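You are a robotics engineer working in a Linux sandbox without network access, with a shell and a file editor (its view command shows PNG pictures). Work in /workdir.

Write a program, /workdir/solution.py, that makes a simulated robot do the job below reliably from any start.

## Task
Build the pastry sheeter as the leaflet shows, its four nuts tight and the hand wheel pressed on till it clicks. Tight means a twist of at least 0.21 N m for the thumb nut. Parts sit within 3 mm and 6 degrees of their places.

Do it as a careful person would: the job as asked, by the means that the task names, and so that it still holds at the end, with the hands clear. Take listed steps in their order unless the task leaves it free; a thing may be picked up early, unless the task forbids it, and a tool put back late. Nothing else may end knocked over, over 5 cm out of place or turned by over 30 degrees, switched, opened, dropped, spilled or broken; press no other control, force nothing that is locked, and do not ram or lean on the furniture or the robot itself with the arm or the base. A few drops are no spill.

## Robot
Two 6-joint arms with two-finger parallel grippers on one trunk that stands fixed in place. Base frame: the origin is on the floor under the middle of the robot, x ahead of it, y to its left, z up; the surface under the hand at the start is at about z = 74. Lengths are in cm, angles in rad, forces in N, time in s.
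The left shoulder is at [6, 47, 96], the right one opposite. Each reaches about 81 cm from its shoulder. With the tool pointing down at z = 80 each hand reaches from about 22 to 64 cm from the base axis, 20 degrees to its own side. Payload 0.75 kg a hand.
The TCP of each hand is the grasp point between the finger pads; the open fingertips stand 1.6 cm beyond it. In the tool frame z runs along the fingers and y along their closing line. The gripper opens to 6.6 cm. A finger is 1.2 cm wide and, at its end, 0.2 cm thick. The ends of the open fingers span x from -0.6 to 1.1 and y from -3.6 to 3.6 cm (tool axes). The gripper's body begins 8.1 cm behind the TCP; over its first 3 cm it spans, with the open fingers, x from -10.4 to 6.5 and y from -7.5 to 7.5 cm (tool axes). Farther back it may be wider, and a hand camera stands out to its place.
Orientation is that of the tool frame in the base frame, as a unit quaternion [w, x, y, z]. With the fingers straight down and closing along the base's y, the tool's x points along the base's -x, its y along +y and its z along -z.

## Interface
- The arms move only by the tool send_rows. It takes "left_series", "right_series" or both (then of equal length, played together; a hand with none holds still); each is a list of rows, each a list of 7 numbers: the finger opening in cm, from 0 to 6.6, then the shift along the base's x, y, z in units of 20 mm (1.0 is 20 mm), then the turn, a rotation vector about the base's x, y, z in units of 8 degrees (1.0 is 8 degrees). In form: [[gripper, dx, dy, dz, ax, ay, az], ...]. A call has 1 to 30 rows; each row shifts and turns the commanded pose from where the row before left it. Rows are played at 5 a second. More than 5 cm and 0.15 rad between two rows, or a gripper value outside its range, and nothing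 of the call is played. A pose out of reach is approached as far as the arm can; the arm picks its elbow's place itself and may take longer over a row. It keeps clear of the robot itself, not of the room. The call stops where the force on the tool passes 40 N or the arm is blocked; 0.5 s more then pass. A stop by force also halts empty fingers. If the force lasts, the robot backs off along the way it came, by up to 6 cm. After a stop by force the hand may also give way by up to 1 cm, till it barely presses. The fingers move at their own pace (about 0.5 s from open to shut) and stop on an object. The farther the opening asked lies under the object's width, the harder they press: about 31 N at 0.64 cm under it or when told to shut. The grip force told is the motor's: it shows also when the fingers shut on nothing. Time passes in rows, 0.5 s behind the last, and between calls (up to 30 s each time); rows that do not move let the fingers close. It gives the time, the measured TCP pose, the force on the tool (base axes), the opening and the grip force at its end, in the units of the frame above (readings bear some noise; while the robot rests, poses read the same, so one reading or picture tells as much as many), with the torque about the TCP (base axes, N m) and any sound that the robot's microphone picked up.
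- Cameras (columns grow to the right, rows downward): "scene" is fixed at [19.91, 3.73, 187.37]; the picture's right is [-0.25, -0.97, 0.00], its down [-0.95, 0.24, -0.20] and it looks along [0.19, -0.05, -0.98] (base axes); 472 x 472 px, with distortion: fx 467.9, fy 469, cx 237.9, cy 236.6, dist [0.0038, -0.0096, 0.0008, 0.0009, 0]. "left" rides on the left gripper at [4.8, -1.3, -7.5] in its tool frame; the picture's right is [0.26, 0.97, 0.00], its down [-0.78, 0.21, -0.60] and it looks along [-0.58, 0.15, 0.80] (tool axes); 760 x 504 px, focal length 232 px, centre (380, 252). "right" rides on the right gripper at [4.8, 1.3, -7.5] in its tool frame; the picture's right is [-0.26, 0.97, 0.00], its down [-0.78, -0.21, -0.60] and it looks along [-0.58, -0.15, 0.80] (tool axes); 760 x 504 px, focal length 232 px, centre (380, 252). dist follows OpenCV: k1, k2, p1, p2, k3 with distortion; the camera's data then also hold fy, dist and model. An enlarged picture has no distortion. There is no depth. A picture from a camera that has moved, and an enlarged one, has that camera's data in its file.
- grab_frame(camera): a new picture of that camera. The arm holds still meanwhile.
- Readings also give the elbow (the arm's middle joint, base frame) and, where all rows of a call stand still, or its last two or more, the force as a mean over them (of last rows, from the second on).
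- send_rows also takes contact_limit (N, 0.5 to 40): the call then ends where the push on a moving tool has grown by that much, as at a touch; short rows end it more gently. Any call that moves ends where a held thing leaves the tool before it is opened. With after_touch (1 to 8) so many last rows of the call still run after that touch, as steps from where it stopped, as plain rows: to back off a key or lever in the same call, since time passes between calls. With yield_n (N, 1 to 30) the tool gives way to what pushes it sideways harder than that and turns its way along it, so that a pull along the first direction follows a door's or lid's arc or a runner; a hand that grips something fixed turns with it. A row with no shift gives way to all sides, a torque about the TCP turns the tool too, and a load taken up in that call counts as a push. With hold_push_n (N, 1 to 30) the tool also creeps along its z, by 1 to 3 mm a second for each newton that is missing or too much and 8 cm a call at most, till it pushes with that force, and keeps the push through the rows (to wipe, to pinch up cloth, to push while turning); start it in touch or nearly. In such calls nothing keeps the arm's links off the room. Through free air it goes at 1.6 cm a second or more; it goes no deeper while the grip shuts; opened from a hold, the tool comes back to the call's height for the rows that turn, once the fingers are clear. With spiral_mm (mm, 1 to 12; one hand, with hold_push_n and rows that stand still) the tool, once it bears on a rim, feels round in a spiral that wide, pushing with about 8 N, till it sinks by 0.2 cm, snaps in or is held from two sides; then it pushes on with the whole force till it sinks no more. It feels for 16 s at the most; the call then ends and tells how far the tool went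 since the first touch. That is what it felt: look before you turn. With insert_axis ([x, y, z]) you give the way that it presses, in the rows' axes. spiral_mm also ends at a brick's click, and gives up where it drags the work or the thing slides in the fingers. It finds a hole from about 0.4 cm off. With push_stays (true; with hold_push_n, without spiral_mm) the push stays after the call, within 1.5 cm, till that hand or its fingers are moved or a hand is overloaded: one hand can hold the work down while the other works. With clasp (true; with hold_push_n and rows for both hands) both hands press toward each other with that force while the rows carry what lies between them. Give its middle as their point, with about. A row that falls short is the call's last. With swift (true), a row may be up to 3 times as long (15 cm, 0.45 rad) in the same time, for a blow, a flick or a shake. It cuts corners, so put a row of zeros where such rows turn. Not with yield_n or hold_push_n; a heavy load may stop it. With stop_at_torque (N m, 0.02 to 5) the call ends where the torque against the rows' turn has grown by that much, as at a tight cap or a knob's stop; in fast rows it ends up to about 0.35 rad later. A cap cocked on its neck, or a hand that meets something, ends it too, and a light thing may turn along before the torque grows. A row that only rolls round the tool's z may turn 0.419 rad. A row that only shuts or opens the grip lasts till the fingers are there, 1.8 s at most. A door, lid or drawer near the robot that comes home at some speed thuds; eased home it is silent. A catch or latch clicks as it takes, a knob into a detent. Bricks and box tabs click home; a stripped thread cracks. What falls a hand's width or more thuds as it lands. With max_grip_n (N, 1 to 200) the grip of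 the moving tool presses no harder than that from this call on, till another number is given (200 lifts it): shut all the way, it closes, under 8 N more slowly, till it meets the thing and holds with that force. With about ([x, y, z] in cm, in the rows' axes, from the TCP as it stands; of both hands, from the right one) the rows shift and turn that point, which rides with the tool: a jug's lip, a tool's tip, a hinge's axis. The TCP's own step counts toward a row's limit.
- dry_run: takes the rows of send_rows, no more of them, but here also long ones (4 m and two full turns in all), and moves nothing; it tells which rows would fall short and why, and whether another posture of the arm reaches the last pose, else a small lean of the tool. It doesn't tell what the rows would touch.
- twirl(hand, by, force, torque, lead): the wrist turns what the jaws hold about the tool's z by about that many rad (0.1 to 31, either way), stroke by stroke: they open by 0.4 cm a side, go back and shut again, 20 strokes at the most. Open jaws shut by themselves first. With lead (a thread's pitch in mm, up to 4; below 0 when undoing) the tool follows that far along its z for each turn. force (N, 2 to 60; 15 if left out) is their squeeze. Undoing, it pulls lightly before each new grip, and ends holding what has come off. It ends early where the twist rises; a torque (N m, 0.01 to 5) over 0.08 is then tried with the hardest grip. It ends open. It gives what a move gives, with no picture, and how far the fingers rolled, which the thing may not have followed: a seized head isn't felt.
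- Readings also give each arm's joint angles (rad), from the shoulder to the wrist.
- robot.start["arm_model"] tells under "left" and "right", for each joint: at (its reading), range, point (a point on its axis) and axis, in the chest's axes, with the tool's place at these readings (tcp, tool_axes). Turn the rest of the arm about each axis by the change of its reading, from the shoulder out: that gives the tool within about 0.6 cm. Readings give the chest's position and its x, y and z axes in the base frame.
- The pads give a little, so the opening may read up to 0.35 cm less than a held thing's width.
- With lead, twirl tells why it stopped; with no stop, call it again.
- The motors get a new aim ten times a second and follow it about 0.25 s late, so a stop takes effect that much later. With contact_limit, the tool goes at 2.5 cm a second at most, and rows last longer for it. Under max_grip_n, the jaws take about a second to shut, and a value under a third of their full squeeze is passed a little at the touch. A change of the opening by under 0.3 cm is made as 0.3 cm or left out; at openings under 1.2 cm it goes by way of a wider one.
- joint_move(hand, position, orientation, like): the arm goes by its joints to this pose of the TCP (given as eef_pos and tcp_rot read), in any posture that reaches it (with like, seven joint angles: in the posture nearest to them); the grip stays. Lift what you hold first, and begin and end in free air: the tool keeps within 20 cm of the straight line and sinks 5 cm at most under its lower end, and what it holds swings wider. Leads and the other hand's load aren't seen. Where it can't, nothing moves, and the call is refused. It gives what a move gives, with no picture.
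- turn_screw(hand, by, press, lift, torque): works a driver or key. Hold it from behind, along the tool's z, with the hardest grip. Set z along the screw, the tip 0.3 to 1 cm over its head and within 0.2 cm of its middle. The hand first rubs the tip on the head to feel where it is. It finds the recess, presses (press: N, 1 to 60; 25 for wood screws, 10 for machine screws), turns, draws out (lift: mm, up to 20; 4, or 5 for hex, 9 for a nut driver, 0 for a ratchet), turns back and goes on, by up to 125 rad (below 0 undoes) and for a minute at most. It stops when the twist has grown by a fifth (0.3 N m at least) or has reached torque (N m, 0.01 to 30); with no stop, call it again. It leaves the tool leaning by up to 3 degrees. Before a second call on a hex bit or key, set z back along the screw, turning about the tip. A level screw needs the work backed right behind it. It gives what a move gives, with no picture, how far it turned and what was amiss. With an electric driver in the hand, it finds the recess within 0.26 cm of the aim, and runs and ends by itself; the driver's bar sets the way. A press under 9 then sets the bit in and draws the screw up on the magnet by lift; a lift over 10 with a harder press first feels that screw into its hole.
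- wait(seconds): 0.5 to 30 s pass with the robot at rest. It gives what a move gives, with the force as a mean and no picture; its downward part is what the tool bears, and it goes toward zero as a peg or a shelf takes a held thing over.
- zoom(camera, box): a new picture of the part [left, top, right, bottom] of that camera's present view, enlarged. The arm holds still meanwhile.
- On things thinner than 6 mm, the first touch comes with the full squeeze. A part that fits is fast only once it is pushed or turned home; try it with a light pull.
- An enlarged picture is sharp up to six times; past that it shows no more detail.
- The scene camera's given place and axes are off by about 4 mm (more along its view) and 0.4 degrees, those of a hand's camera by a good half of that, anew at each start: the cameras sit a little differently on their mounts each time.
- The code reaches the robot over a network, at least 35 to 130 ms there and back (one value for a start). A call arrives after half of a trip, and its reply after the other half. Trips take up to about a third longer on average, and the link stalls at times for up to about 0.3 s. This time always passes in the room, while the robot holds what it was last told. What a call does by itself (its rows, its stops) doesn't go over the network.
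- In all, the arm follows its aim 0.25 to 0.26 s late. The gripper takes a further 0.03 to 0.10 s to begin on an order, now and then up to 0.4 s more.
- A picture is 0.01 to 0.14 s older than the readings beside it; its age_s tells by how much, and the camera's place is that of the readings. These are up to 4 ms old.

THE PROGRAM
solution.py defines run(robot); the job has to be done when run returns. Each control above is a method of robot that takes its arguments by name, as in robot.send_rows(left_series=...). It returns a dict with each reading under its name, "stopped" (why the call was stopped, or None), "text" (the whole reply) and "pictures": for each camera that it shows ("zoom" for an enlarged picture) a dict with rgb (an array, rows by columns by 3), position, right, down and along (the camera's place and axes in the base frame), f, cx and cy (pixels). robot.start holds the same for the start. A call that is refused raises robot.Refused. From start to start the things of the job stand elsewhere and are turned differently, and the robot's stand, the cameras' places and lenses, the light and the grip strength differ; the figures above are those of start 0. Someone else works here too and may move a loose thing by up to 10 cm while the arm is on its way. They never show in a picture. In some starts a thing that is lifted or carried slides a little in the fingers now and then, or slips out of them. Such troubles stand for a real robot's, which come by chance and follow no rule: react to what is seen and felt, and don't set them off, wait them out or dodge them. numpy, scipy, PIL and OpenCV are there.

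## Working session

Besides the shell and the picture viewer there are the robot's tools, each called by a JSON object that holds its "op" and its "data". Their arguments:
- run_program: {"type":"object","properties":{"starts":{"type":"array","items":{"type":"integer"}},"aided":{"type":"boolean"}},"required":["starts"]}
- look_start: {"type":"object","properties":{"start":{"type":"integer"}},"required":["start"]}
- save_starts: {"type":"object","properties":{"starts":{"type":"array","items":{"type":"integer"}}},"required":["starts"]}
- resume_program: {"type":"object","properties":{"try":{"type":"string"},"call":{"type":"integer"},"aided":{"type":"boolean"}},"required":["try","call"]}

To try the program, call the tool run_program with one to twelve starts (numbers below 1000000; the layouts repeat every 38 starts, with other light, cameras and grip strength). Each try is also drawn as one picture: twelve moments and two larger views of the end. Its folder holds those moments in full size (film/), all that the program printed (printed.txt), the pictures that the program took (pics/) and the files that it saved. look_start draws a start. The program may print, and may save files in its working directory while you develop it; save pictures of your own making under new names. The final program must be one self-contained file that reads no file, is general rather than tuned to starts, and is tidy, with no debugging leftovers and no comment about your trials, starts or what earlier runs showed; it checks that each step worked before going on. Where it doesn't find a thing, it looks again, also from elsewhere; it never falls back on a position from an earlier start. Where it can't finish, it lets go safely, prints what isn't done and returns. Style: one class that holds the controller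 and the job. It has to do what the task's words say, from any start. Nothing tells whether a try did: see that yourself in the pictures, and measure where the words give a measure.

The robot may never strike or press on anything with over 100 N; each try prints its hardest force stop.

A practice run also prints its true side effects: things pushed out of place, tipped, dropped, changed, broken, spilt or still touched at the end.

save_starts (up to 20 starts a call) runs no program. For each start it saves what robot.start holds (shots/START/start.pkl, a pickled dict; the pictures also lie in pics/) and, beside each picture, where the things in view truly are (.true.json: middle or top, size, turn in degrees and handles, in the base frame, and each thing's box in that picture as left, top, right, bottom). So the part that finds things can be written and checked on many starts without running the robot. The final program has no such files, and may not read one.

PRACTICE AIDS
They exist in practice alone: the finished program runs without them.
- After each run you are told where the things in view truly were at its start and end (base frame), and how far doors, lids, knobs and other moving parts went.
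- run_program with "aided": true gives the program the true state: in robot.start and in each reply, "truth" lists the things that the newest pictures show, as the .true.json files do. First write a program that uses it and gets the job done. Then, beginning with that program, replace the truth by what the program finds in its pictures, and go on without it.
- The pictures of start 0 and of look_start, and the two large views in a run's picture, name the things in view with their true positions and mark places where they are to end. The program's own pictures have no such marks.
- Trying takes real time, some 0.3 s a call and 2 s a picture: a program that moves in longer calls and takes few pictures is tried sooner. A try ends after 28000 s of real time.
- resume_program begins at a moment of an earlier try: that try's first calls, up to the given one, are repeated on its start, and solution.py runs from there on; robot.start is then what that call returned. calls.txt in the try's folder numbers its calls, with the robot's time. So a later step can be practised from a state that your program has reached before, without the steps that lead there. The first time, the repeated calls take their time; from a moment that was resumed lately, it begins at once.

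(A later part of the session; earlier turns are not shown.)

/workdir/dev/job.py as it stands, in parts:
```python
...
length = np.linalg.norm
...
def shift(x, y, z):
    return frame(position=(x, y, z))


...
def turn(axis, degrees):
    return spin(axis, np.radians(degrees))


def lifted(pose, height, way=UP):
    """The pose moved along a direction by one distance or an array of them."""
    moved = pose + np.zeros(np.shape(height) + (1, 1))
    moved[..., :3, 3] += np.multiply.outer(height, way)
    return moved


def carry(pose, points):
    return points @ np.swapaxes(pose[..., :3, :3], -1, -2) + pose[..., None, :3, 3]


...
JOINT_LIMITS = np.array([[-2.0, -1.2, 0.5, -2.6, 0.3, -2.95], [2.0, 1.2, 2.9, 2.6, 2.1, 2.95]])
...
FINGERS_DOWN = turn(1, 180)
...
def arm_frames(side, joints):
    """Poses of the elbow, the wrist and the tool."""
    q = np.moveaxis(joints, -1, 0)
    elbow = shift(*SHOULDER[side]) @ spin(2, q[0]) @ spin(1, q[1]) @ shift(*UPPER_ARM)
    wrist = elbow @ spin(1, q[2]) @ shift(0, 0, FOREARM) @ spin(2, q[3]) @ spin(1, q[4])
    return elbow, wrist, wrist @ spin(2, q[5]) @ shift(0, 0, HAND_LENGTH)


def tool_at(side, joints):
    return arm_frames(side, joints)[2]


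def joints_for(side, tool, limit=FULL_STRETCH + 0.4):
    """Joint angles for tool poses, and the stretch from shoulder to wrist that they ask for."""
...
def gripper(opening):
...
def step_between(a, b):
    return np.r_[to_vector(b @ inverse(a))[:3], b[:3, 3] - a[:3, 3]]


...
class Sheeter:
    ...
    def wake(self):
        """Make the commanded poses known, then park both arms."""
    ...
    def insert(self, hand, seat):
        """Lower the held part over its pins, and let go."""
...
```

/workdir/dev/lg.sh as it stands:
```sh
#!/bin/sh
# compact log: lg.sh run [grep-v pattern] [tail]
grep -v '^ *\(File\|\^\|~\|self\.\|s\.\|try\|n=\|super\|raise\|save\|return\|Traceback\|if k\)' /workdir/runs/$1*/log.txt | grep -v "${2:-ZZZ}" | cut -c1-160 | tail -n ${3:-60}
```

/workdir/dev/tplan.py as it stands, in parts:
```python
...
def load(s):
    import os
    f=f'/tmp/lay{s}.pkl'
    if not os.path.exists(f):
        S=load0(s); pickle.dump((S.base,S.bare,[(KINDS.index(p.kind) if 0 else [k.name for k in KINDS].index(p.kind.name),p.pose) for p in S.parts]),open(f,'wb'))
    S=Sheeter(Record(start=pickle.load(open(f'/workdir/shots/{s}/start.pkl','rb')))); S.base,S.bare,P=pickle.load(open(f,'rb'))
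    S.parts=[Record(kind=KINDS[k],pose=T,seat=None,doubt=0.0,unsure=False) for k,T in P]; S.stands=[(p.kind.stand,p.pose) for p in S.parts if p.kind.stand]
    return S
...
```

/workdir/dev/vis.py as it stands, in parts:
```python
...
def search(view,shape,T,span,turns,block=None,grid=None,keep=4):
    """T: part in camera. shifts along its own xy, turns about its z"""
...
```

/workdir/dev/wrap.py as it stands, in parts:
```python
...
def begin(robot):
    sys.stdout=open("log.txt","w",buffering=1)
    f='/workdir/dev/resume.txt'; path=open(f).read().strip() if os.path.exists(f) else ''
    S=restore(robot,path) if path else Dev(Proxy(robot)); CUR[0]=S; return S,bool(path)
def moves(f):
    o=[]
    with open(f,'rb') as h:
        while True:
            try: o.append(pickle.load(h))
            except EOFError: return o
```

View /workdir/runs/023_start19/film.png

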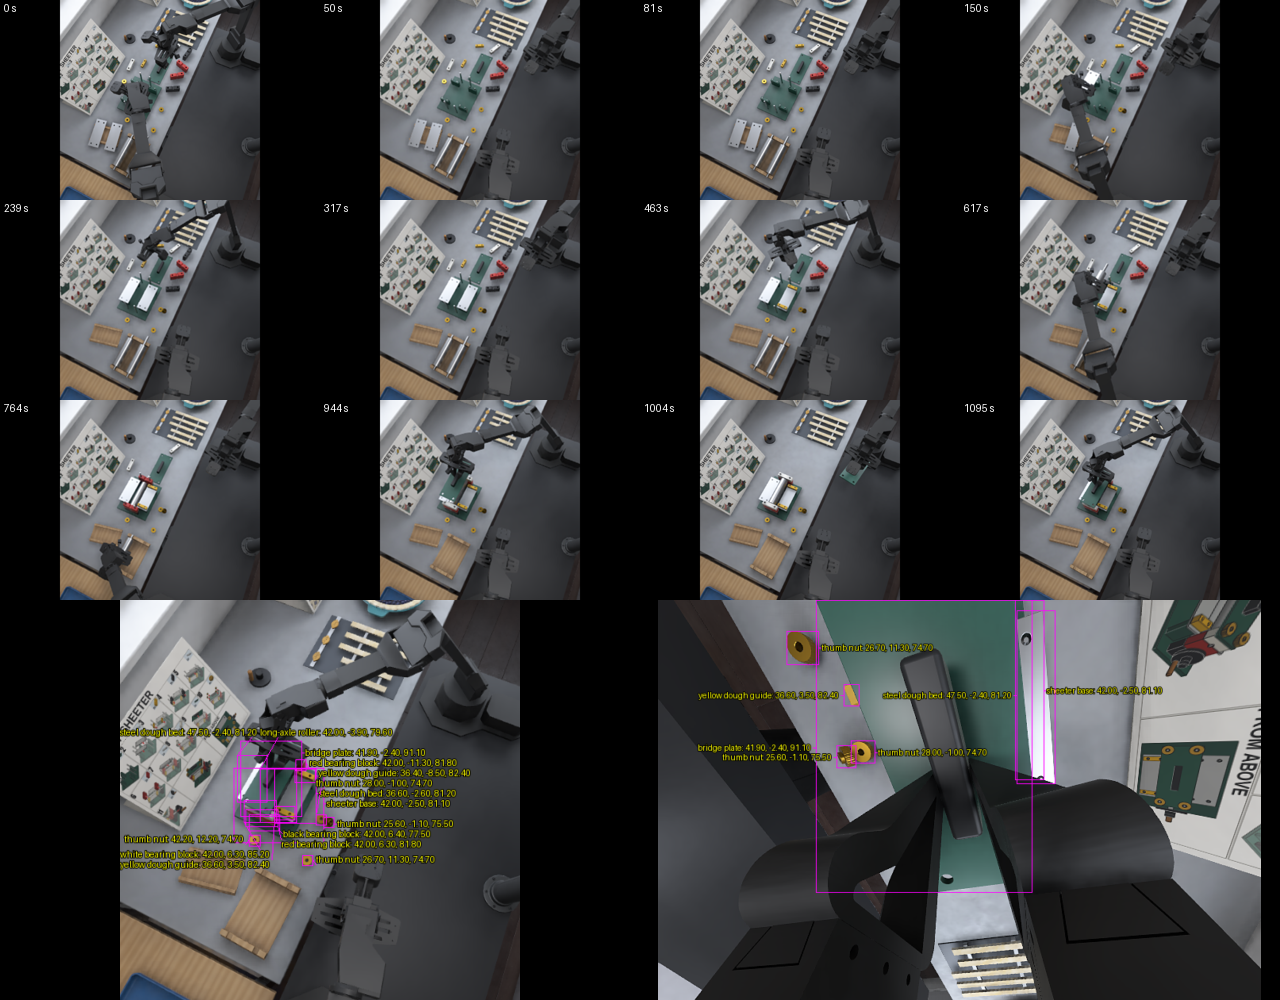

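```bash
cd /workdir && dev/lg.sh 023_start19 'sight\|feel\|slide\|settle\|shut' 500 | head -42; grep -c . runs/023_start19/log.txt; grep 'survey' runs/023_start19/log.txt | head -3; dev/lg.sh 023_start14 'sight\|feel\|slide\|settle\|shut' 500 | head -32 | tail -29;  grep 'survey' runs/023_start1[45]/log.txt | sed -n '1p;8p;9p'
```

```text
49 t80 calib base [42.01 -2.38] yaw -89.7 misfit [0.8 1.7 0.9 1.1 1.1 1.  1.2 1.2 1.2 1.3] scene [-0.33  0.62]
    left [ 0.13 -0.36  0.36 -0.11  0.04 -0.01] mm[ 0.6 -0.6 -1.8] deg[ 0.  -0.2 -0.1]
    right [-1.4  -0.81  1.08  4.72 -1.32 -0.26] mm[ 2.1 -2.3  2.4] deg[-0.2  0.  -0. ]
58 t80 survey brpl(39,-25) dobe(44,24) dobe(53,26) loro(28,29)?2 shro(35,28)?2 hawh(66,-36) rebl(28,-24) rebl(28,-31) blbl(27,-15) blbl(28,-41) whbl(57,-19) whb
58 t80 plan thumb nut 0s cost 17.7 right +0.0/+30 via [23. -4. 74.] table
71 t111 plan thumb nut 0s cost 7.9 right -0.0/+30 via [23. -2. 74.] table
79 t125 plan dough bed 1s cost 7.2 left +1.5/-20 
92 t144 plan dough bed 0s cost 3.7 left +1.6/-20 
    106 check_seated dough bed sc 0.78 n 206 mm[-0.2 -0.2 -0. ] deg[ 0.1 -0.1 -0. ]
106 t164 plan dough bed 0s cost 2.9 left +0.0/+10 
124 t188 plan dough bed 0s cost 0.5 left -0.1/+10 
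   STOP 138 send_rows stopped in row 2 (left hand): the force on the tool passed its limit at 40 N (the readings are from 
    138 SEEK [ 0.8 -0.1 -2.7] [-0.4 -0.2 -0.3]
    141 check_seated dough bed sc 0.78 n 192 mm[ 0.5  0.4 -0.3] deg[0.9 0.1 0.1]
141 t215 plan dough guide 0s cost 2.3 right +0.0/+10* 
trouble: the fingers do not get round the dough guide
153 t244 RECOVER [6.43, 6.56]
164 t250 survey brpl(39,-25) loro(28,29)?2 shro(35,28)?2 hawh(66,-36) rebl(28,-24) rebl(28,-31) blbl(27,-15) blbl(28,-41) whbl(57,-19) whbl(37,-41) dogu(47,-39)
    166 measure_base base sc 0.64 n 648 mm[-0.9  0.2  0.5] deg[ 0.  -0.2 -0. ]
166 t257 plan dough guide 0s cost 2.3 right +0.0/+10* 
trouble: the fingers do not get round the dough guide
177 t279 RECOVER [6.43, 6.56]
188 t284 survey brpl(39,-25) loro(28,29)?2 shro(35,28)?2 hawh(66,-36) rebl(28,-24) rebl(28,-31) blbl(27,-15) blbl(28,-41) whbl(57,-19) whbl(37,-41) dogu(46,-39)
    190 measure_base base sc 0.65 n 607 mm[-0.8  0.7  0.4] deg[ 0.1 -0.1 -0. ]
190 t291 plan dough guide 0s cost 2.6 right +1.5/-0 
trouble: the fingers do not get round the dough guide
201 t312 RECOVER [6.43, 2.56]
212 t317 survey brpl(39,-25) loro(28,29)?2 shro(35,28)?2 hawh(66,-36) rebl(28,-24) rebl(28,-31) blbl(27,-15) blbl(28,-41) whbl(57,-19) whbl(37,-41) dogu(46,-39)
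    214 measure_base base sc 0.66 n 631 mm[-0.7  0.3  0.2] deg[ 0.1 -0.2 -0. ]
214 t324 plan dough guide 0s cost 2.0 right +0.0/+10 
trouble: the fingers do not get round the dough guide
224 t344 RECOVER [6.43, 2.56]
235 t353 survey brpl(39,-25) loro(28,29)?2 shro(35,28)?2 hawh(66,-36) rebl(28,-24) rebl(28,-31) blbl(27,-15) blbl(28,-41) whbl(57,-19) whbl(37,-41) dogu(46,-39)
    237 measure_base base sc 0.65 n 603 mm[-0.4  0.5  0.3] deg[ 0.2 -0.1 -0. ]
237 t360 plan dough guide 0s cost 2.6 right +1.5/-0 
255 t381 plan dough guide 0s cost 1.4 right +1.5/-1 
    267 check_seated dough gui sc 0.84 n 108 mm[ 1.  -0.5 -1.2] deg[-1.1 -1.3  1.6]
267 t394 plan dough guide 0s cost 3.9 right +0.0/+10* 
280 t412 plan dough guide 0s cost 1.9 right -0.0/+10* 
    294 check_seated dough gui sc 0.85 n 135 mm[1.8 0.9 0.6] deg[0.  0.5 0.4]
294 t434 plan black block 1s cost 4.3 right +0.0/-10 
310 t454 plan black block 0s cost 3.3 right -0.0/-10 
429
58 t80 survey brpl(39,-25) dobe(44,24) dobe(53,26) loro(28,29)?2 shro(35,28)?2 hawh(66,-36) rebl(28,-24) rebl(28,-31) blbl(27,-15) blbl(28,-41) whbl(57,-19) whbl(37,-41) dogu(47,-39) dogu(50,-24) thnu(42,12) thnu(28,-1) thnu(55,-8) thnu(27,11)
164 t250 survey brpl(39,-25) loro(28,29)?2 shro(35,28)?2 hawh(66,-36) rebl(28,-24) rebl(28,-31) blbl(27,-15) blbl(28,-41) whbl(57,-19) whbl(37,-41) dogu(47,-39) dogu(50,-23) thnu(42,12) thnu(28,-1) thnu(23,-2) thnu(27,11)
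188 t284 survey brpl(39,-25) loro(28,29)?2 shro(35,28)?2 hawh(66,-36) rebl(28,-24) rebl(28,-31) blbl(27,-15) blbl(28,-41) whbl(57,-19) whbl(37,-41) dogu(46,-39) dogu(50,-23) thnu(42,12) thnu(28,-1) thnu(23,-2) thnu(27,11)
60 t80 survey brpl(42,-21) dobe(46,34) dobe(55,34) loro(28,34) shro(36,35) hawh(53,-34) rebl(28,-22) rebl(30,-27) blbl(28,-12) blbl(30,-18) whbl(30,-33) whbl(31
60 t80 plan dough bed 1s cost 3.9 left +0.0/-20 
72 t110 plan dough bed 0s cost 0.8 left -0.1/-20 
    83 check_seated dough bed sc 0.85 n 206 mm[ 0.  -0.4 -0.8] deg[ 0.4 -0.1  0.2]
83 t122 plan dough bed 0s cost 1.9 left +0.0/-0 
96 t141 plan dough bed 0s cost 0.3 left +0.0/-0 
    112 check_seated dough bed sc 0.77 n 179 mm[ 0.8  0.2 -0.9] deg[0.4 0.4 0.1]
112 t162 plan dough guide 0s cost 2.6 right +0.0/-10 
125 t183 plan dough guide 0s cost 1.1 right +0.1/-10 
    139 check_seated dough gui sc 0.74 n 121 mm[-0.6  0.6 -0.1] deg[ 0.1 -0.3  0.3]
139 t204 plan dough guide 0s cost 7.2 right +0.0/+20* 
155 t221 plan dough guide 0s cost 5.4 right +0.0/+20* 
    169 check_seated dough gui sc 0.80 n 105 mm[-0.2  1.  -0.6] deg[0.  0.5 0.1]
169 t244 plan black block 1s cost 5.2 right +0.0/+10 
184 t264 plan black block 0s cost 4.1 right +0.1/+10 
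   STOP 201 send_rows stopped in row 2 (right hand): the force on the tool passed its limit at 40 N (the readings are from
    201 SEEK [ 0.9 -0.5 -3.1] [-0.1  1.3 -2.3]
    204 check_seated black blo sc 0.58 n 141 mm[ 1.5  0.5 -1.6] deg[ 0.6 -0.3 -0.1]
204 t303 plan black block 0s cost 9.7 right +0.0/+0 via [25. -4. 74.] table
220 t324 plan black block 0s cost 8.3 right -0.1/-1 via [25.  1. 74.] table
229 t340 plan black block 1s cost 4.2 left +0.0/+10 
246 t362 plan black block 0s cost 3.2 left -0.1/+10 
   STOP 264 send_rows stopped in row 2 (left hand): it sank and bears again, or is held from two sides; the commanded pose
    264 SEEK [-0.9  0.2 -1.8] [-0.2 -0.5 -0.5]
   STOP 266 send_rows stopped in row 2 (left hand): it sank and bears again, or is held from two sides; the commanded pose
    266 SEEK [-0.6  1.4 -3.6] [-0.9 -1.  -0.5]
    269 check_seated black blo sc 0.74 n 172 mm[ 0.6 -0.8  0.4] deg[-0.5 -0.   0.1]
269 t406 plan long-axle roller 2s cost 6.2 left +0.0/+10 
284 t429 plan long-axle roller 0s cost 5.3 left +0.0/+10 
runs/023_start14/log.txt:60 t80 survey brpl(42,-21) dobe(46,34) dobe(55,34) loro(28,34) shro(36,35) hawh(53,-34) rebl(28,-22) rebl(30,-27) blbl(28,-12) blbl(30,-18) whbl(30,-33) whbl(31,-37) dogu(54,-13) dogu(50,-15) thnu(29,12) thnu(29,-1) thnu(54,18) thnu(58,9)
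runs/023_start15/log.txt:58 t83 survey brpl(40,-27) dobe(45,23) dobe(54,23) loro(28,30) shro(36,30) hawh(68,-16) rebl(28,-24) rebl(26,-28) blbl(27,-19) blbl(29,-14) whbl(29,-37) whbl(27,-33) dogu(52,-20) dogu(57,-27) thnu(24,5) thnu(32,7) thnu(29,-9) thnu(26,-4)
runs/023_start15/log.txt:82 t125 survey brpl(40,-27) dobe(45,23) loro(28,30) shro(36,30) hawh(68,-16) rebl(28,-24) rebl(26,-28) blbl(27,-19) blbl(29,-14) whbl(29,-37) whbl(27,-33) dogu(52,-20) dogu(57,-27) thnu(24,5) thnu(32,7) thnu(29,-9) thnu(26,-4) dobe(68,-2)?1
```

```bash
cd /workdir && awk '$1>=58 && $1<=79 || $1>=141 && $1<=153 || $1>=237 && $1<=255' runs/023_start19/log.txt | cut -c1-110 | grep -v survey; ls runs/023_start19/ov | head -12 | tr '\n' ' '; ls runs/023_start15/pics | tail -5; ls runs/023_start15/film
```

```text
58 t80 plan thumb nut 0s cost 17.7 right +0.0/+30 via [23. -4. 74.] table
    62 sight thumb nut sc 0.64 n 94 mm[4.8 3.2 0.2] deg[-0.1  0.2 -6. ]
    63 slide [-0.5 -0.8 -3.1] F[26. 16. -8.] d56.4
    64 sight thumb nut sc 0.53 n 95 mm[-0.4 -0.1  0. ] deg[ 0.1  0.2 -0.4]
    64 settle 0 mm[-0.9  0.5 -2.8] deg[-0.3  0.2 -0.4]
    65 slide [ 0.1 -0.2  0.6] F[-17. -12.   6.] d56.5
    68 settle 3 mm[-1.  -0.  -1.1] deg[-0.  -0.2 -0. ]
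    69 shut 2.69
    70 slide [-2.  -2.2 -5.7] F[11.  7. -7.] d56.4
    71 feel thumb nut sc 0.58 n 72 mm[ 0.3 -0.7  0. ] deg[-0.2 -0.4  0. ]
71 t111 plan thumb nut 0s cost 7.9 right -0.0/+30 via [23. -2. 74.] table
    75 feel thumb nut sc 0.66 n 68 mm[ 5.4  0.1 11.3] deg[ 2.1 21.  -0.7]
    76 slide [ 7.5 -2.1 52.1] F[3. 5. 4.] d46.2
    77 slide [ 7.1 -0.1 58.8] F[0. 5. 5.] d46.3
79 t125 plan dough bed 1s cost 7.2 left +1.5/-20 
    141 check_seated dough bed sc 0.78 n 192 mm[ 0.5  0.4 -0.3] deg[0.9 0.1 0.1]
141 t215 plan dough guide 0s cost 2.3 right +0.0/+10* 
    145 sight dough gui sc 0.86 n 142 mm[ 4.   4.9 -1.1] deg[ 0.1  0.  -0.5]
    146 slide [ 13.3 -12.4  48.5] F[-13.  -9.   1.] d46.6
    147 sight dough gui sc 0.86 n 133 mm[ 0.1 -0.3  0.2] deg[0.1 0.1 0. ]
    152 settle 5 mm[ 17.5  17.1 -42. ] deg[ 0.9 13.2 -3.8]
    153 slide [  7.3 -15.   41.6] F[-13. -10.   2.] d46.6
153 t244 RECOVER [6.43, 6.56]
    237 measure_base base sc 0.65 n 603 mm[-0.4  0.5  0.3] deg[ 0.2 -0.1 -0. ]
237 t360 plan dough guide 0s cost 2.6 right +1.5/-0 
    240 sight dough gui sc 0.78 n 151 mm[-1.1  0.5  0. ] deg[ 0.3  0.1 -0.1]
    241 slide [ 7.3  1.2 13. ] F[5. 1. 6.] d40.2
    242 sight dough gui sc 0.76 n 151 mm[-0.3 -0.2  0.9] deg[-0.6  0.2  0.2]
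    247 settle 5 mm[-5.2 -1.1 -5.9] deg[-0.2 -0.1  0. ]
    248 slide [ 3.6 -0.1  5.1] F[5. 1. 6.] d40.1
    252 settle 4 mm[ 0.3 -0.1  0.2] deg[-0.1  0.1  0.2]
    253 shut 1.28
    254 slide [-1.5  0.1  0.2] F[-3. -1. -8.] d40.3
    255 feel dough gui sc 0.68 n 47 mm[ 0.9 -0.2  0.5] deg[-0.3 -0.8 -0.4]
255 t381 plan dough guide 0s cost 1.4 right +1.5/-1 
0015_sight_base.jpg 0019_sight_base.jpg 0023_sight_base.jpg 0027_sight_base.jpg 0031_sight_base.jpg 0034_sight_base.jpg 0038_sight_base.jpg 0042_sight_base.jpg 0046_sight_base.jpg 0048_sight_base.jpg 0062_sight.jpg 0064_sight.jpg 214_zoom.png
215_zoom.json
215_zoom.png
217_zoom.json
217_zoom.png
00_0s.png
01_19s.png
02_50s.png
03_70s.png
04_84s.png
05_115s.png
06_145s.png
07_171s.png
08_196s.png
09_213s.png
10_241s.png
11_263s.png
```

```bash
cd /workdir && cat > /tmp/m.py <<'E'
import sys; sys.path.insert(0,'/workdir/dev')
from wrap import *
M=moves(glob.glob(f'/workdir/runs/{sys.argv[1]}*/moves.pkl')[0]) if (glob:=__import__('glob')) else 0
for m in M:
    if any(int(a.split('-')[0])<=m['n']<=int(a.split('-')[-1]) for a in sys.argv[2:]):
        s=m['side']; print(m['n'],s[0],len(m['aims']),'t%.0f'%m['t'],'aim',m['aims'][-1],'q-aim',((m['q']-m['aims'][-1])*1000).round().astype(int),tool_at(s,m['q'])[:3,3].round(1),np.round(m['F']),m['who'][1][:8])
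E
cp /tmp/m.py dev/mv.py; python dev/mv.py 023_start19 70-79 141-148 155-157; sed -n '70,76p' runs/023_start19/calls.txt | cut -c1-150
```

```text
70 r 4 t111 aim [ 0.58  0.96  0.92  0.42  0.96 -1.15] q-aim [ 0 57  8 -6 -1  2] [54.2 -7.7 77.8] [11.  7. -7.] slide
72 r 5 t113 aim [ 0.58  0.84  0.84  0.36  1.14 -1.04] q-aim [  1  54  21  -3 -10  -3] [54.4 -7.9 86.6] [ -4.  -2. -10.] travel
73 r 16 t117 aim [ 1.44  0.46  1.57 -0.68  1.08  1.71] q-aim [ 0 44 -4  7  2 -7] [23.2 -1.2 88.5] [ 3. 19. -5.] travel
74 r 5 t118 aim [ 1.44  0.66  1.62 -0.77  0.91  1.86] q-aim [ -1 -23  -3  23  28 -28] [23.3 -1.3 80.9] [0. 5. 4.] travel
76 r 7 t119 aim [ 1.58  0.86  1.58 -1.18  1.09  2.29] q-aim [-128 -224   50  377 -144 -405] [23.2 -1.3 81.1] [3. 5. 4.] slide
77 r 8 t122 aim [ 1.58  0.88  1.57 -1.18  1.09  2.3 ] q-aim [-125 -237   51  375 -137 -383] [23.1 -1.1 81.3] [0. 5. 5.] slide
78 r 2 t123 aim [ 1.58  0.88  1.57 -1.18  1.09  2.3 ] q-aim [-123 -236   54  370 -138 -374] [23.1 -1.1 81.2] [1. 6. 4.] set_jaws
79 r 6 t125 aim [ 1.45  0.52  1.59 -0.76  1.03  1.84] q-aim [-147  -57 -124  428  113 -404] [24.4 -1.7 90.5] [-0. -2. -9.] slide
142 l 23 t221 aim [-1.4  -0.39  2.12  0.01  1.4   0.  ] q-aim [ 29  48 -76 -20  73  23] [ 10.6  22.8 102.5] [  3. -11.   3.] travel
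143 r 2 t222 aim [ 1.42 -0.38  2.1  -0.08  1.43  0.  ] q-aim [ -60  190 -299  -14  438  -28] [ 12.6 -24.4 106.6] [1. 0. 1.] set_jaws
144 r 14 t225 aim [ 0.54  0.61  1.53 -0.2   0.85 -2.54] q-aim [  36 -169  197 -362 -241  363] [ 52.1 -24.2  86.5] [2. 3. 6.] travel
146 r 12 t229 aim [ 0.56  0.65  1.55 -0.21  0.8  -2.51] q-aim [  37 -168  215 -409 -240  406] [ 51.1 -24.   83.5] [-13.  -9.   1.] slide
148 r 11 t232 aim [ 0.56  0.67  1.55 -0.21  0.79 -2.51] q-aim [  25 -170  224 -380 -247  358] [ 51.  -24.3  82.7] [-13.  -9.   2.] slide
155 r 15 t250 aim [ 1.42 -0.38  2.1  -0.08  1.43  0.01] q-aim [ -25  133 -230  -33  334 -134] [ 12.2 -24.2 105.7] [ 4. 13.  3.] travel
70 110.9 s send_rows
71 110.9 s zoom
72 113.0 s send_rows
73 116.8 s send_rows
74 118.1 s send_rows
75 118.2 s zoom
76 119.3 s send_rows
```

```bash
cd /workdir && cat > solution.py <<'E'
import sys; sys.path.insert(0,'/workdir/dev')
from wrap import *
def rows_for(side,a0,aims,op):
    T=tool_at(side,np.array([a0,*aims])); st=[step_between(a,b) for a,b in zip(T,T[1:])]
    return [np.r_[op,s[3:]/2,np.degrees(s[:3])/8].tolist() for s in st]
def run(robot):
    sys.stdout=open('log.txt','w',buffering=1)
    M={m['n']:m for m in moves('/workdir/runs/023_start19/moves.pkl')}
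    for n in (74,76):
        m=M[n]; rows=rows_for('right',m['a0'],m['aims'],0)
        d=robot.dry_run(right_series=rows); print('DRY',{k:v for k,v in d.items() if k!='pictures'})
        o=robot.send_rows(right_series=rows); print('SEND',list(o.keys()),o['stopped'],o['text'])
E
cat > dev/probe_self.py <<'E'
E
```

```text
(no output)
```

{"op": "resume_program", "data": {"try": "023_start19", "call": 73}}

```text
start 19: the program ran to its end; ended at 119 s after 4 calls; force stops 0; side effects: sh nut3 is still touched; picture: runs/024_start19/film.png
truly, at the start (base frame, cm): sheeter base middle [42.0, -2.5, 81.1], turned -90.0 degrees; black bearing block middle [26.8, -15.0, 76.1], turned -61.0 degrees; black bearing block middle [28.0, -40.4, 76.1], turned -9.0 degrees; red bearing block middle [27.9, -23.6, 76.2], turned -54.0 degrees; red bearing block middle [27.5, -31.0, 76.2], turned -109.0 degrees; white bearing block middle [56.5, -18.9, 75.2], turned -176.0 degrees; white bearing block middle [36.7, -40.8, 75.2], turned -23.0 degrees; long-axle roller middle [28.0, 26.9, 77.0], turned 178.0 degrees; short-axle roller middle [35.6, 28.1, 77.0], turned 178.0 degrees; steel dough bed middle [44.5, 23.5, 75.4], turned -78.0 degrees; yellow dough guide middle [46.5, -39.1, 74.9], turned -61.0 degrees; steel dough bed middle [53.4, 25.3, 75.4], turned -78.0 degrees; yellow dough guide middle [50.0, -23.5, 74.9], turned 179.0 degrees; bridge plate middle [39.3, -25.0, 75.5], turned 90.0 degrees; thumb nut middle [42.2, 12.2, 74.7], turned 115.0 degrees; thumb nut middle [26.7, 11.3, 74.7], turned -45.0 degrees
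truly, at the end (base frame, cm): sheeter base middle [42.0, -2.5, 81.1], turned -90.0 degrees; black bearing block middle [26.8, -15.0, 76.1], turned -61.0 degrees; black bearing block middle [28.0, -40.4, 76.1], turned -9.0 degrees; red bearing block middle [27.9, -23.6, 76.2], turned -54.0 degrees; red bearing block middle [27.5, -31.0, 76.2], turned -109.0 degrees; white bearing block middle [56.5, -18.9, 75.2], turned -176.0 degrees; white bearing block middle [36.7, -40.8, 75.2], turned -23.0 degrees; long-axle roller middle [28.0, 26.9, 77.0], turned 178.0 degrees; short-axle roller middle [35.6, 28.1, 77.0], turned 178.0 degrees; steel dough bed middle [44.5, 23.5, 75.4], turned -78.0 degrees; yellow dough guide middle [46.5, -39.1, 74.9], turned -61.0 degrees; steel dough bed middle [53.4, 25.3, 75.4], turned -78.0 degrees; yellow dough guide middle [50.0, -23.5, 74.9], turned 179.0 degrees; bridge plate middle [39.3, -25.0, 75.5], turned 90.0 degrees; thumb nut middle [42.2, 12.2, 74.7], turned 115.0 degrees; thumb nut middle [26.7, 11.3, 74.7], turned -45.0 degrees
```

```bash
cd /workdir && cut -c1-900 runs/024*/log.txt | grep -v '^left_\|^right_\|^chest'
```

```text
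DRY {'stopped': None, 'text': "right hand would fall short: row 4 (row 4: the arm would meet the robot's body; short by 1.2 cm and 0.0 rad; no clear posture reaches the last pose from here; it does with the tool turned by [-0.157, 0.175, -0.105] rad about the base axes)", 'right hand would fall short': "row 4 (row 4: the arm would meet the robot's body; short by 1.2 cm and 0.0 rad; no clear posture reaches the last pose from here; it does with the tool turned by [-0.157, 0.175, -0.105] rad about the base axes)"}
SEND ['stopped', 'text', 'clock', 'left_eef_pos', 'left_tcp_rot', 'left_wrist_force', 'left_wrist_torque', 'left_grip_width', 'left_gripper_force', 'left_joint angles', 'left_elbow', 'right_eef_pos', 'right_tcp_rot', 'right_wrist_force', 'right_wrist_torque', 'right_grip_width', 'right_gripper_force', 'right_joint angles', 'right_elbow', 'right hand out of reach, approached as far as the arm can', "right joints allow a turn about the tool's z of", 'chest position', 'chest axes', 'pictures'] None clock: 118.1
right hand out of reach, approached as far as the arm can: row 4 (row 4: the arm would meet the robot's body; short by 1.3 cm and 0.0 rad)
right joints allow a turn about the tool's z of: [0.175, 0.0]
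DRY {'stopped': None, 'text': "right hand would fall short: row 2, 3, 4, 5, 6 (row 2: the arm would meet the robot's body; short by 0.8 cm and 0.07 rad; no clear posture reaches the last pose from here)", 'right hand would fall short': "row 2, 3, 4, 5, 6 (row 2: the arm would meet the robot's body; short by 0.8 cm and 0.07 rad; no clear posture reaches the last pose from here)"}
SEND ['stopped', 'text', 'clock', 'left_eef_pos', 'left_tcp_rot', 'left_wrist_force', 'left_wrist_torque', 'left_grip_width', 'left_gripper_force', 'left_joint angles', 'left_elbow', 'right_eef_pos', 'right_tcp_rot', 'right_wrist_force', 'right_wrist_torque', 'right_grip_width', 'right_gripper_force', 'right_joint angles', 'right_elbow', 'right hand out of reach, approached as far as the arm can', "right joints allow a turn about the tool's z of", 'chest position', 'chest axes', 'pictures'] None clock: 119.2
right hand out of reach, approached as far as the arm can: row 2 (row 2: the arm would meet the robot's body; short by 0.9 cm and 0.07 rad)
right joints allow a turn about the tool's z of: [0.0, 0.0]
```

```bash
cd /workdir && cat > solution.py <<'E'
import sys,re; sys.path.insert(0,'/workdir/dev')
from wrap import *
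def run(robot):
    s,_=begin(robot); s.wake(); rng=np.random.default_rng(0); out=[]
    for i in range(420):
        h=s.hands[i%2]; sg=1 if h.side=='left' else -1
        while True:
            R=turn(2,rng.uniform(0,360))@turn(0,rng.uniform(0,70))@turn(2,rng.uniform(0,360))@FINGERS_DOWN
            B=shift(rng.uniform(8,26),sg*rng.uniform(-12,40),rng.uniform(76,104))@R
            A=shift(rng.uniform(8,20),sg*rng.uniform(0,8),rng.uniform(0,6))@B
            Q,d=joints_for(h.side,np.array([A,(A+B)/2,B]))
            if d.max()<57 and (Q>JOINT_LIMITS[0]+.1).all() and (Q<JOINT_LIMITS[1]-.1).all() and np.ptp(Q,axis=0).max()<1.2: break
        T=list(tool_at(h.side,np.linspace(h.aim,joints_for(h.side,lifted(A,8))[0],7)))+[A,B]
        rows=[np.r_[6.6,st[3:]/2,np.degrees(st[:3])/8].tolist() for st in (step_between(a,b) for a,b in zip(T,T[1:]))]
        try: t=robot.dry_run(**{h.side+'_series':rows})['text']
        except Exception as e: t='REF'+str(e)
        out.append((h.side,np.array(T),t))
    pickle.dump(out,open('self.pkl','wb'))
E
```

```text
(no output)
```

{"op": "run_program", "data": {"starts": [19]}}

```text
start 19: the program ran to its end; ended at 27 s after 424 calls; force stops 0; side effects: none; picture: runs/025_start19/film.png
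truly, at the start (base frame, cm): sheeter base middle [42.0, -2.5, 81.1], turned -90.0 degrees; black bearing block middle [26.8, -15.0, 76.1], turned -61.0 degrees; black bearing block middle [28.0, -40.4, 76.1], turned -9.0 degrees; red bearing block middle [27.9, -23.6, 76.2], turned -54.0 degrees; red bearing block middle [27.5, -31.0, 76.2], turned -109.0 degrees; white bearing block middle [56.5, -18.9, 75.2], turned -176.0 degrees; white bearing block middle [36.7, -40.8, 75.2], turned -23.0 degrees; long-axle roller middle [28.0, 26.9, 77.0], turned 178.0 degrees; short-axle roller middle [35.6, 28.1, 77.0], turned 178.0 degrees; steel dough bed middle [44.5, 23.5, 75.4], turned -78.0 degrees; yellow dough guide middle [46.5, -39.1, 74.9], turned -61.0 degrees; steel dough bed middle [53.4, 25.3, 75.4], turned -78.0 degrees; yellow dough guide middle [50.0, -23.5, 74.9], turned 179.0 degrees; bridge plate middle [39.3, -25.0, 75.5], turned 90.0 degrees; thumb nut middle [42.2, 12.2, 74.7], turned 115.0 degrees; thumb nut middle [26.7, 11.3, 74.7], turned -45.0 degrees
truly, at the end (base frame, cm): sheeter base middle [42.0, -2.5, 81.1], turned -90.0 degrees; black bearing block middle [26.8, -15.0, 76.1], turned -61.0 degrees; black bearing block middle [28.0, -40.4, 76.1], turned -9.0 degrees; red bearing block middle [27.9, -23.6, 76.2], turned -54.0 degrees; red bearing block middle [27.5, -31.0, 76.2], turned -109.0 degrees; white bearing block middle [56.5, -18.9, 75.2], turned -176.0 degrees; white bearing block middle [36.7, -40.8, 75.2], turned -23.0 degrees; long-axle roller middle [28.0, 26.9, 77.0], turned 178.0 degrees; short-axle roller middle [35.6, 28.1, 77.0], turned 178.0 degrees; steel dough bed middle [44.5, 23.5, 75.4], turned -78.0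 degrees; yellow dough guide middle [46.5, -39.1, 74.9], turned -61.0 degrees; steel dough bed middle [53.4, 25.3, 75.4], turned -78.0 degrees; yellow dough guide middle [50.0, -23.5, 74.9], turned 179.0 degrees; bridge plate middle [39.3, -25.0, 75.5], turned 90.0 degrees; thumb nut middle [42.2, 12.2, 74.7], turned 115.0 degrees; thumb nut middle [26.7, 11.3, 74.7], turned -45.0 degrees
```

```bash
cd /workdir && cat > /tmp/a.py <<'E'
import sys,re,glob,collections; sys.path.insert(0,'/workdir/dev')
from wrap import *
O=pickle.load(open(glob.glob('/workdir/runs/025*/self.pkl')[0],'rb'))
print(collections.Counter(re.sub(r'[-\d.]+,? ?','',t.split('hand')[-1])[:75] for _,_,t in O).most_common(8))
P=[];OK=[]
for side,T,t in O:
    m=re.search(r'\(row (\d+): the arm would meet the robot.s body; short by ([\d.]+) cm',t)
    if m and int(m[1])==8:
        d=T[7][:3,3]-T[8][:3,3]; P.append((side,lifted(T[8],float(m[2]),d/length(d))))
    elif 'short' not in t: OK.append((side,T[8]))
print(len(P),len(OK)); pickle.dump((P,OK),open('/tmp/self.pkl','wb'))
import matplotlib; matplotlib.use('Agg')
E
python /tmp/a.py 2>&1 | tail -4
```

```text
  File "/tmp/a.py", line 12, in <module>
    import matplotlib; matplotlib.use('Agg')
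    ^^^^^^^^^^^^^^^^^
ModuleNotFoundError: No module named 'matplotlib'
```

```bash
cd /workdir && python /tmp/a.py 2>/dev/null; cat > /tmp/b.py <<'E'
import sys; sys.path.insert(0,'/workdir/dev')
from wrap import *
P,OK=pickle.load(open('/tmp/self.pkl','rb'))
def pts(side,T):
    q=joints_for(side,T)[0]; e,w,t=arm_frames(side,q); m=np.array([1,1 if side=='left' else -1,1])
    return e[:3,3]*m,w[:3,3]*m,t[:3,3]*m,T[:3,0]*m
for s,T in sorted(P,key=lambda p:pts(*p)[1][1])[::2][:45]:
    e,w,t,x=pts(s,T); print(s[0],'w',w.round(1),'t',t.round(1),'x',x.round(1),'r%.1f'%np.hypot(*w[:2]))
E
python /tmp/b.py
```

```text
[('every row is in reach', 300), (" would fall short: row (row : the arm would meet the robot's body; short by", 114), (' would fall short: row (row : joint at its end (is at the shoulder); short ', 6)]
102 300
l w [ 24.8  -5.5 102.8] t [18.5  2.  85.4] x [ 0.9  0.1 -0.3] r25.4
l w [ 20.7  -2.  103.8] t [18.9 -4.2 84. ] x [ 1.  -0.2 -0.1] r20.8
l w [27.5 -1.8 97.3] t [19.1 -9.7 81. ] x [ 0.9 -0.3 -0.3] r27.6
r w [19.9  0.5 98.9] t [22.2 10.5 81.8] x [-0.7 -0.6 -0.4] r19.9
l w [30.   0.7 96.1] t [20.   0.7 78.8] x [ 0.8 -0.4 -0.5] r30.0
r w [22.4  1.1 99.2] t [23.4 -6.3 80.7] x [-0.3  0.9 -0.4] r22.5
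l w [ 21.8   2.9 100.7] t [18.7 16.3 86.2] x [ 0.6 -0.5 -0.6] r22.0
l w [ 8.6  4.2 95.3] t [26.9  4.1 87.4] x [-0.1  0.9 -0.3] r9.6
l w [ 20.5   4.6 100.9] t [23.4  0.5 81.6] x [-0.   1.  -0.2] r21.0
l w [27.8  5.7 97.2] t [22.8  8.5 78. ] x [-0.2  1.   0.2] r28.4
l w [27.7  6.1 96.6] t [21.7  4.  77.7] x [ 0.7  0.6 -0.3] r28.4
l w [10.9  6.5 98.4] t [24.3  7.4 83.7] x [-0.6 -0.5 -0.6] r12.7
l w [ 19.4   6.8 105. ] t [21.1 11.2 85.6] x [0.1 1.  0.2] r20.6
l w [24.9  9.3 98.5] t [22.2  6.2 78.9] x [-0.8  0.6  0. ] r26.6
l w [29.8 10.  96.5] t [22.1 11.1 78.1] x [-0.3  0.9  0.2] r31.4
l w [33.1 10.8 96.3] t [17.1  8.2 84.5] x [ 0.1 -1.   0.1] r34.8
r w [ 12.7  11.7 102.3] t [20.8  6.  84.9] x [-0.6  0.6 -0.5] r17.3
r w [ 17.9  12.4 104.8] t [19.7 16.6 85.3] x [0.5 0.8 0.2] r21.8
l w [  9.5  13.3 101.6] t [18.9 19.6 85.1] x [ 0.9 -0.2  0.4] r16.4
r w [14.9 16.3 97. ] t [28.6 11.8 83.1] x [ 0.3  1.  -0. ] r22.0
l w [ 6.8 17.5 99.8] t [19.1 13.  84.7] x [ 0.7 -0.4  0.7] r18.8
l w [ 22.7  19.1 101.6] t [23.  18.4 81.7] x [-0.1  1.  -0. ] r29.7
l w [28.1 19.8 94. ] t [20.2  8.5 79.5] x [-0.9 -0.   0.5] r34.4
l w [ 29.4  20.4 102.1] t [21.5 17.1 84. ] x [ 0.2  0.9 -0.3] r35.8
r w [ 21.3  20.9 105.4] t [20.6 19.4 85.5] x [ 0.4  0.9 -0.1] r29.8
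l w [19.5 21.3 94.2] t [24.6 35.1 80.7] x [-0.8 -0.2 -0.6] r28.9
l w [ 18.8  21.5 104.4] t [18.3 25.6 84.9] x [0.5 0.8 0.2] r28.6
l w [16.2 21.7 99.9] t [20.7 25.5 80.9] x [-1.   0.  -0.2] r27.1
r w [29.6 22.  93. ] t [20.3 16.1 76.3] x [ 0.8 -0.6 -0.2] r36.8
r w [ 15.8  22.7 103.1] t [18.5 21.1 83.4] x [ 1.  -0.1  0.1] r27.7
r w [ 15.5  23.3 105.5] t [14.3 24.2 85.5] x [-0.4  0.9  0.1] r27.9
r w [20.9 23.8 99.1] t [19.3 28.9 79.8] x [ 1.   0.1 -0. ] r31.7
l w [10.5 24.6 98.4] t [25.5 25.8 85.2] x [-0.4  0.8 -0.4] r26.7
l w [29.1 24.7 92.7] t [21.2 39.  81.2] x [0.7 0.7 0.4] r38.2
l w [27.2 24.9 96.4] t [22.6 32.  78.3] x [-0.1 -0.9 -0.3] r36.9
r w [22.2 25.4 97.4] t [23.  37.9 81.9] x [-0.3  0.7  0.6] r33.7
r w [36.4 26.5 93.2] t [18.2 30.9 86.2] x [ 0.3  1.  -0.1] r45.0
r w [ 21.5  26.9 104.4] t [21.5 26.8 84.5] x [ 0. -1.  0.] r34.4
l w [17.7 28.2 98.5] t [25.5 35.8 81.7] x [-0.3  0.9  0.3] r33.3
r w [ 16.8  30.2 103.2] t [20.9 26.6 84. ] x [-0.8  0.6 -0.3] r34.6
l w [ 28.6  31.  100.1] t [20.  26.  82.8] x [ 0.8  0.3 -0.5] r42.2
r w [ 21.4  31.4 101.7] t [21.6 30.3 81.8] x [-0.9 -0.4  0. ] r38.0
r w [ 22.8  32.4 104.6] t [21.3 33.  84.7] x [-0.6 -0.8  0. ] r39.6
r w [39.  32.8 84.7] t [20.5 32.8 77. ] x [-0.3 -0.5  0.8] r51.0
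r w [ 28.3  34.6 101.6] t [20.8 31.1 83.5] x [ 0.7  0.6 -0.4] r44.7
```

```bash
cd /workdir && cat > /tmp/b.py <<'E'
import sys; sys.path.insert(0,'/workdir/dev')
from wrap import *
P,OK=pickle.load(open('/tmp/self.pkl','rb'))
B=np.array([T for s,T in P]); G=np.array([T for s,T in OK])
def sd(p,c):
    d=np.stack([p[...,0]-c[0],p[...,2]-c[1]],-1); return length(np.maximum(d,0),axis=-1)+np.minimum(d.max(-1),0)
rng=np.random.default_rng(0); res=[]
def f(x,T):
    S=x[4:].reshape(-1,4); p=carry(T,S[:,:3]); 
    a=(sd(p,x[:2])-S[:,3]).min(1)
    w=carry(T,np.array([[0,0,-20.],[0,0,-10]])); b=(np.hypot(w[...,0]-x[2],w[...,1])-x[3]).min(1)
    return np.minimum(a,b)
for n in (1,2,3,4):
  best=None
  for k in range(25):
    x0=np.r_[17,76,0,10,np.c_[rng.normal(0,2,(n,2)),rng.uniform(-14,0,n),rng.uniform(3,8,n)].ravel()]
    r=least_squares(lambda x:np.r_[f(x,B),np.minimum(f(x,G),0),0.01*(x-x0)],x0,loss='soft_l1',f_scale=.3,max_nfev=60)
    if best is None or r.cost<best.cost: best=r
  e=f(best.x,B); print(n,'cost %.1f'%best.cost,np.percentile(e,[0,5,25,50,75,95,100]).round(1),best.x[:4],best.x[4:].reshape(-1,4).round(1).tolist(),np.sort(f(best.x,G))[:3])
E
python /tmp/b.py
```

```text
1 cost 26.3 [-3.4 -2.7 -0.6  0.   0.6  2.1  5.9] [15.68 82.48 -0.48  2.86] [[0.2, -0.2, -4.7, 7.8]] [-1.97 -0.94 -0.8 ]
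2 cost 18.8 [-3.4 -1.7 -0.6  0.1  0.5  1.8  5.8] [16.85 83.06 -0.41  2.74] [[-1.0, 0.1, -10.0, 8.5], [0.4, -1.0, -1.9, 4.7]] [-0.55 -0.54 -0.51]
3 cost 8.9 [-1.3 -0.7 -0.2 -0.   0.2  1.   4.6] [15.71 82.13 -0.48  2.86] [[-1.3, -0.2, -10.7, 9.9], [0.5, -3.3, -0.5, 3.8], [0.2, 3.5, 0.0, 3.5]] [-0.71 -0.39 -0.1 ]
4 cost 7.6 [-1.1 -0.6 -0.2 -0.   0.2  0.6  4.6] [15.79 82.17 -0.48  2.86] [[-1.2, -0.8, -10.9, 9.7], [0.2, 3.4, 0.2, 3.3], [-0.6, 3.5, -6.9, 6.1], [0.5, -3.4, -0.5, 3.7]] [-0.36 -0.26 -0.11]
```

```bash
cd /workdir && cat > /tmp/b.py <<'E'
import sys; sys.path.insert(0,'/workdir/dev')
from wrap import *
P,OK=pickle.load(open('/tmp/self.pkl','rb'))
B=np.array([T for s,T in P]); G=np.array([T for s,T in OK])
def sd(p,c):
    d=np.stack([p[...,0]-c[0],p[...,2]-c[1]],-1); return length(np.maximum(d,0),axis=-1)+np.minimum(d.max(-1),0)
rng=np.random.default_rng(0)
D=gripper(6.6).dots
for name,D in (('all',D),('nomotor',D[D[:,0]>-7.6]),('nomotor2',D[D[:,0]>-3.6])):
  f=lambda x,T: sd(carry(T,D),x[:2]).min(1)-x[2]
  r=least_squares(lambda x:np.r_[f(x,B),np.minimum(f(x,G),0)],[16,82,2],loss='soft_l1',f_scale=.3); print(name,r.cost,r.x,np.percentile(f(r.x,B),[0,5,25,50,75,95,100]).round(1))
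def f(x,T):
    S=x[2:].reshape(-1,4); C=np.r_[S[:,:3],S[:,:3]*(1,-1,1)]; return (sd(carry(T,C),x[:2])-np.r_[S[:,3],S[:,3]]).min(1)
for n in (2,3,4,5):
  best=None
  for k in range(25):
    x0=np.r_[16,82,np.c_[rng.normal(0,3,(n,2)),rng.uniform(-18,0,n),rng.uniform(3,8,n)].ravel()]
    r=least_squares(lambda x:np.r_[f(x,B),np.minimum(f(x,G),0),0.01*(x-x0)],x0,loss='soft_l1',f_scale=.3,max_nfev=60)
    if best is None or r.cost<best.cost: best=r
  e=f(best.x,B); print(n,'cost %.1f'%best.cost,np.percentile(e,[0,5,25,50,75,95,100]).round(1),best.x[:2],best.x[2:].reshape(-1,4).round(1).tolist(),np.sort(f(best.x,G))[:3])
for k in np.argsort(-e)[:4]: print(P[k][0],e[k].round(1),B[k][:3,3].round(1),B[k][:3,2],B[k][:3,0],[a[:3,3].round(1) for a in arm_frames(P[k][0],joints_for(P[k][0],B[k])[0])[:2]])
E
python /tmp/b.py
```

```text
all 5.940506257590257 [ 80.5  146.49 -62.93] [-0.7 -0.5 -0.2  0.   0.2  0.4  5.1]
nomotor 5.975237155519514 [ 32.51  98.5  -14.94] [-0.7 -0.5 -0.2  0.   0.2  0.4  5.1]
nomotor2 5.975237155519514 [ 32.51  98.5  -14.94] [-0.7 -0.5 -0.2  0.   0.2  0.4  5.1]
2 cost 8.8 [-1.2 -0.6 -0.2 -0.   0.3  0.7  4.9] [16.23 82.47] [[-0.4, -2.8, -7.5, 6.4], [0.3, 3.3, -0.0, 3.0]] [-0.41 -0.11 -0.02]
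3 cost 7.3 [-0.9 -0.5 -0.2 -0.   0.2  0.7  4.8] [15.89 82.28] [[-0.5, -3.7, -6.6, 5.8], [0.3, -3.4, -0.1, 3.3], [4.2, 1.5, -12.4, 4.8]] [-0.5  -0.13 -0.09]
4 cost 6.9 [-0.9 -0.5 -0.2 -0.   0.2  0.6  4.8] [15.96 82.36] [[0.3, -3.4, 0.0, 3.2], [-4.5, -3.8, -0.2, -0.5], [-0.3, 3.6, -6.0, 5.4], [-1.1, 0.5, -10.9, 9.0]] [-0.53 -0.14 -0.05]
5 cost 6.7 [-1.  -0.5 -0.2  0.   0.2  0.5  4.9] [16.63 82.75] [[-2.1, -2.6, -5.8, 3.4], [-1.8, -4.8, -13.5, 6.4], [0.3, -3.3, 0.6, 2.1], [-0.3, -3.5, -6.2, 4.9], [0.1, -3.7, -1.6, 2.9]] [-0.45 -0.03 -0.  ]
right 4.9 [ 19.2 -41.1  90.8] [ 0.17 -0.31 -0.93] [-0.01 -0.95  0.31] [array([ -0.4, -54.9, 124.8]), array([ 15.8, -34.9, 109.5])]
right 4.8 [ 13.4 -39.3  92. ] [-0.04 -0.73 -0.68] [-0.66  0.53 -0.53] [array([  6.8, -44.9, 126.5]), array([ 14.1, -24.7, 105.6])]
right 4.1 [ 19.2 -39.2  88.6] [-0.38  0.78 -0.5 ] [-0.08 -0.56 -0.82] [array([ 14.1, -50. , 125.3]), array([ 26.8, -54.7,  98.6])]
left 1.3 [24.6 35.1 80.7] [ 0.26  0.69 -0.68] [-0.8  -0.25 -0.55] [array([ 13.8,  32.2, 121.6]), array([19.5, 21.3, 94.2])]
```

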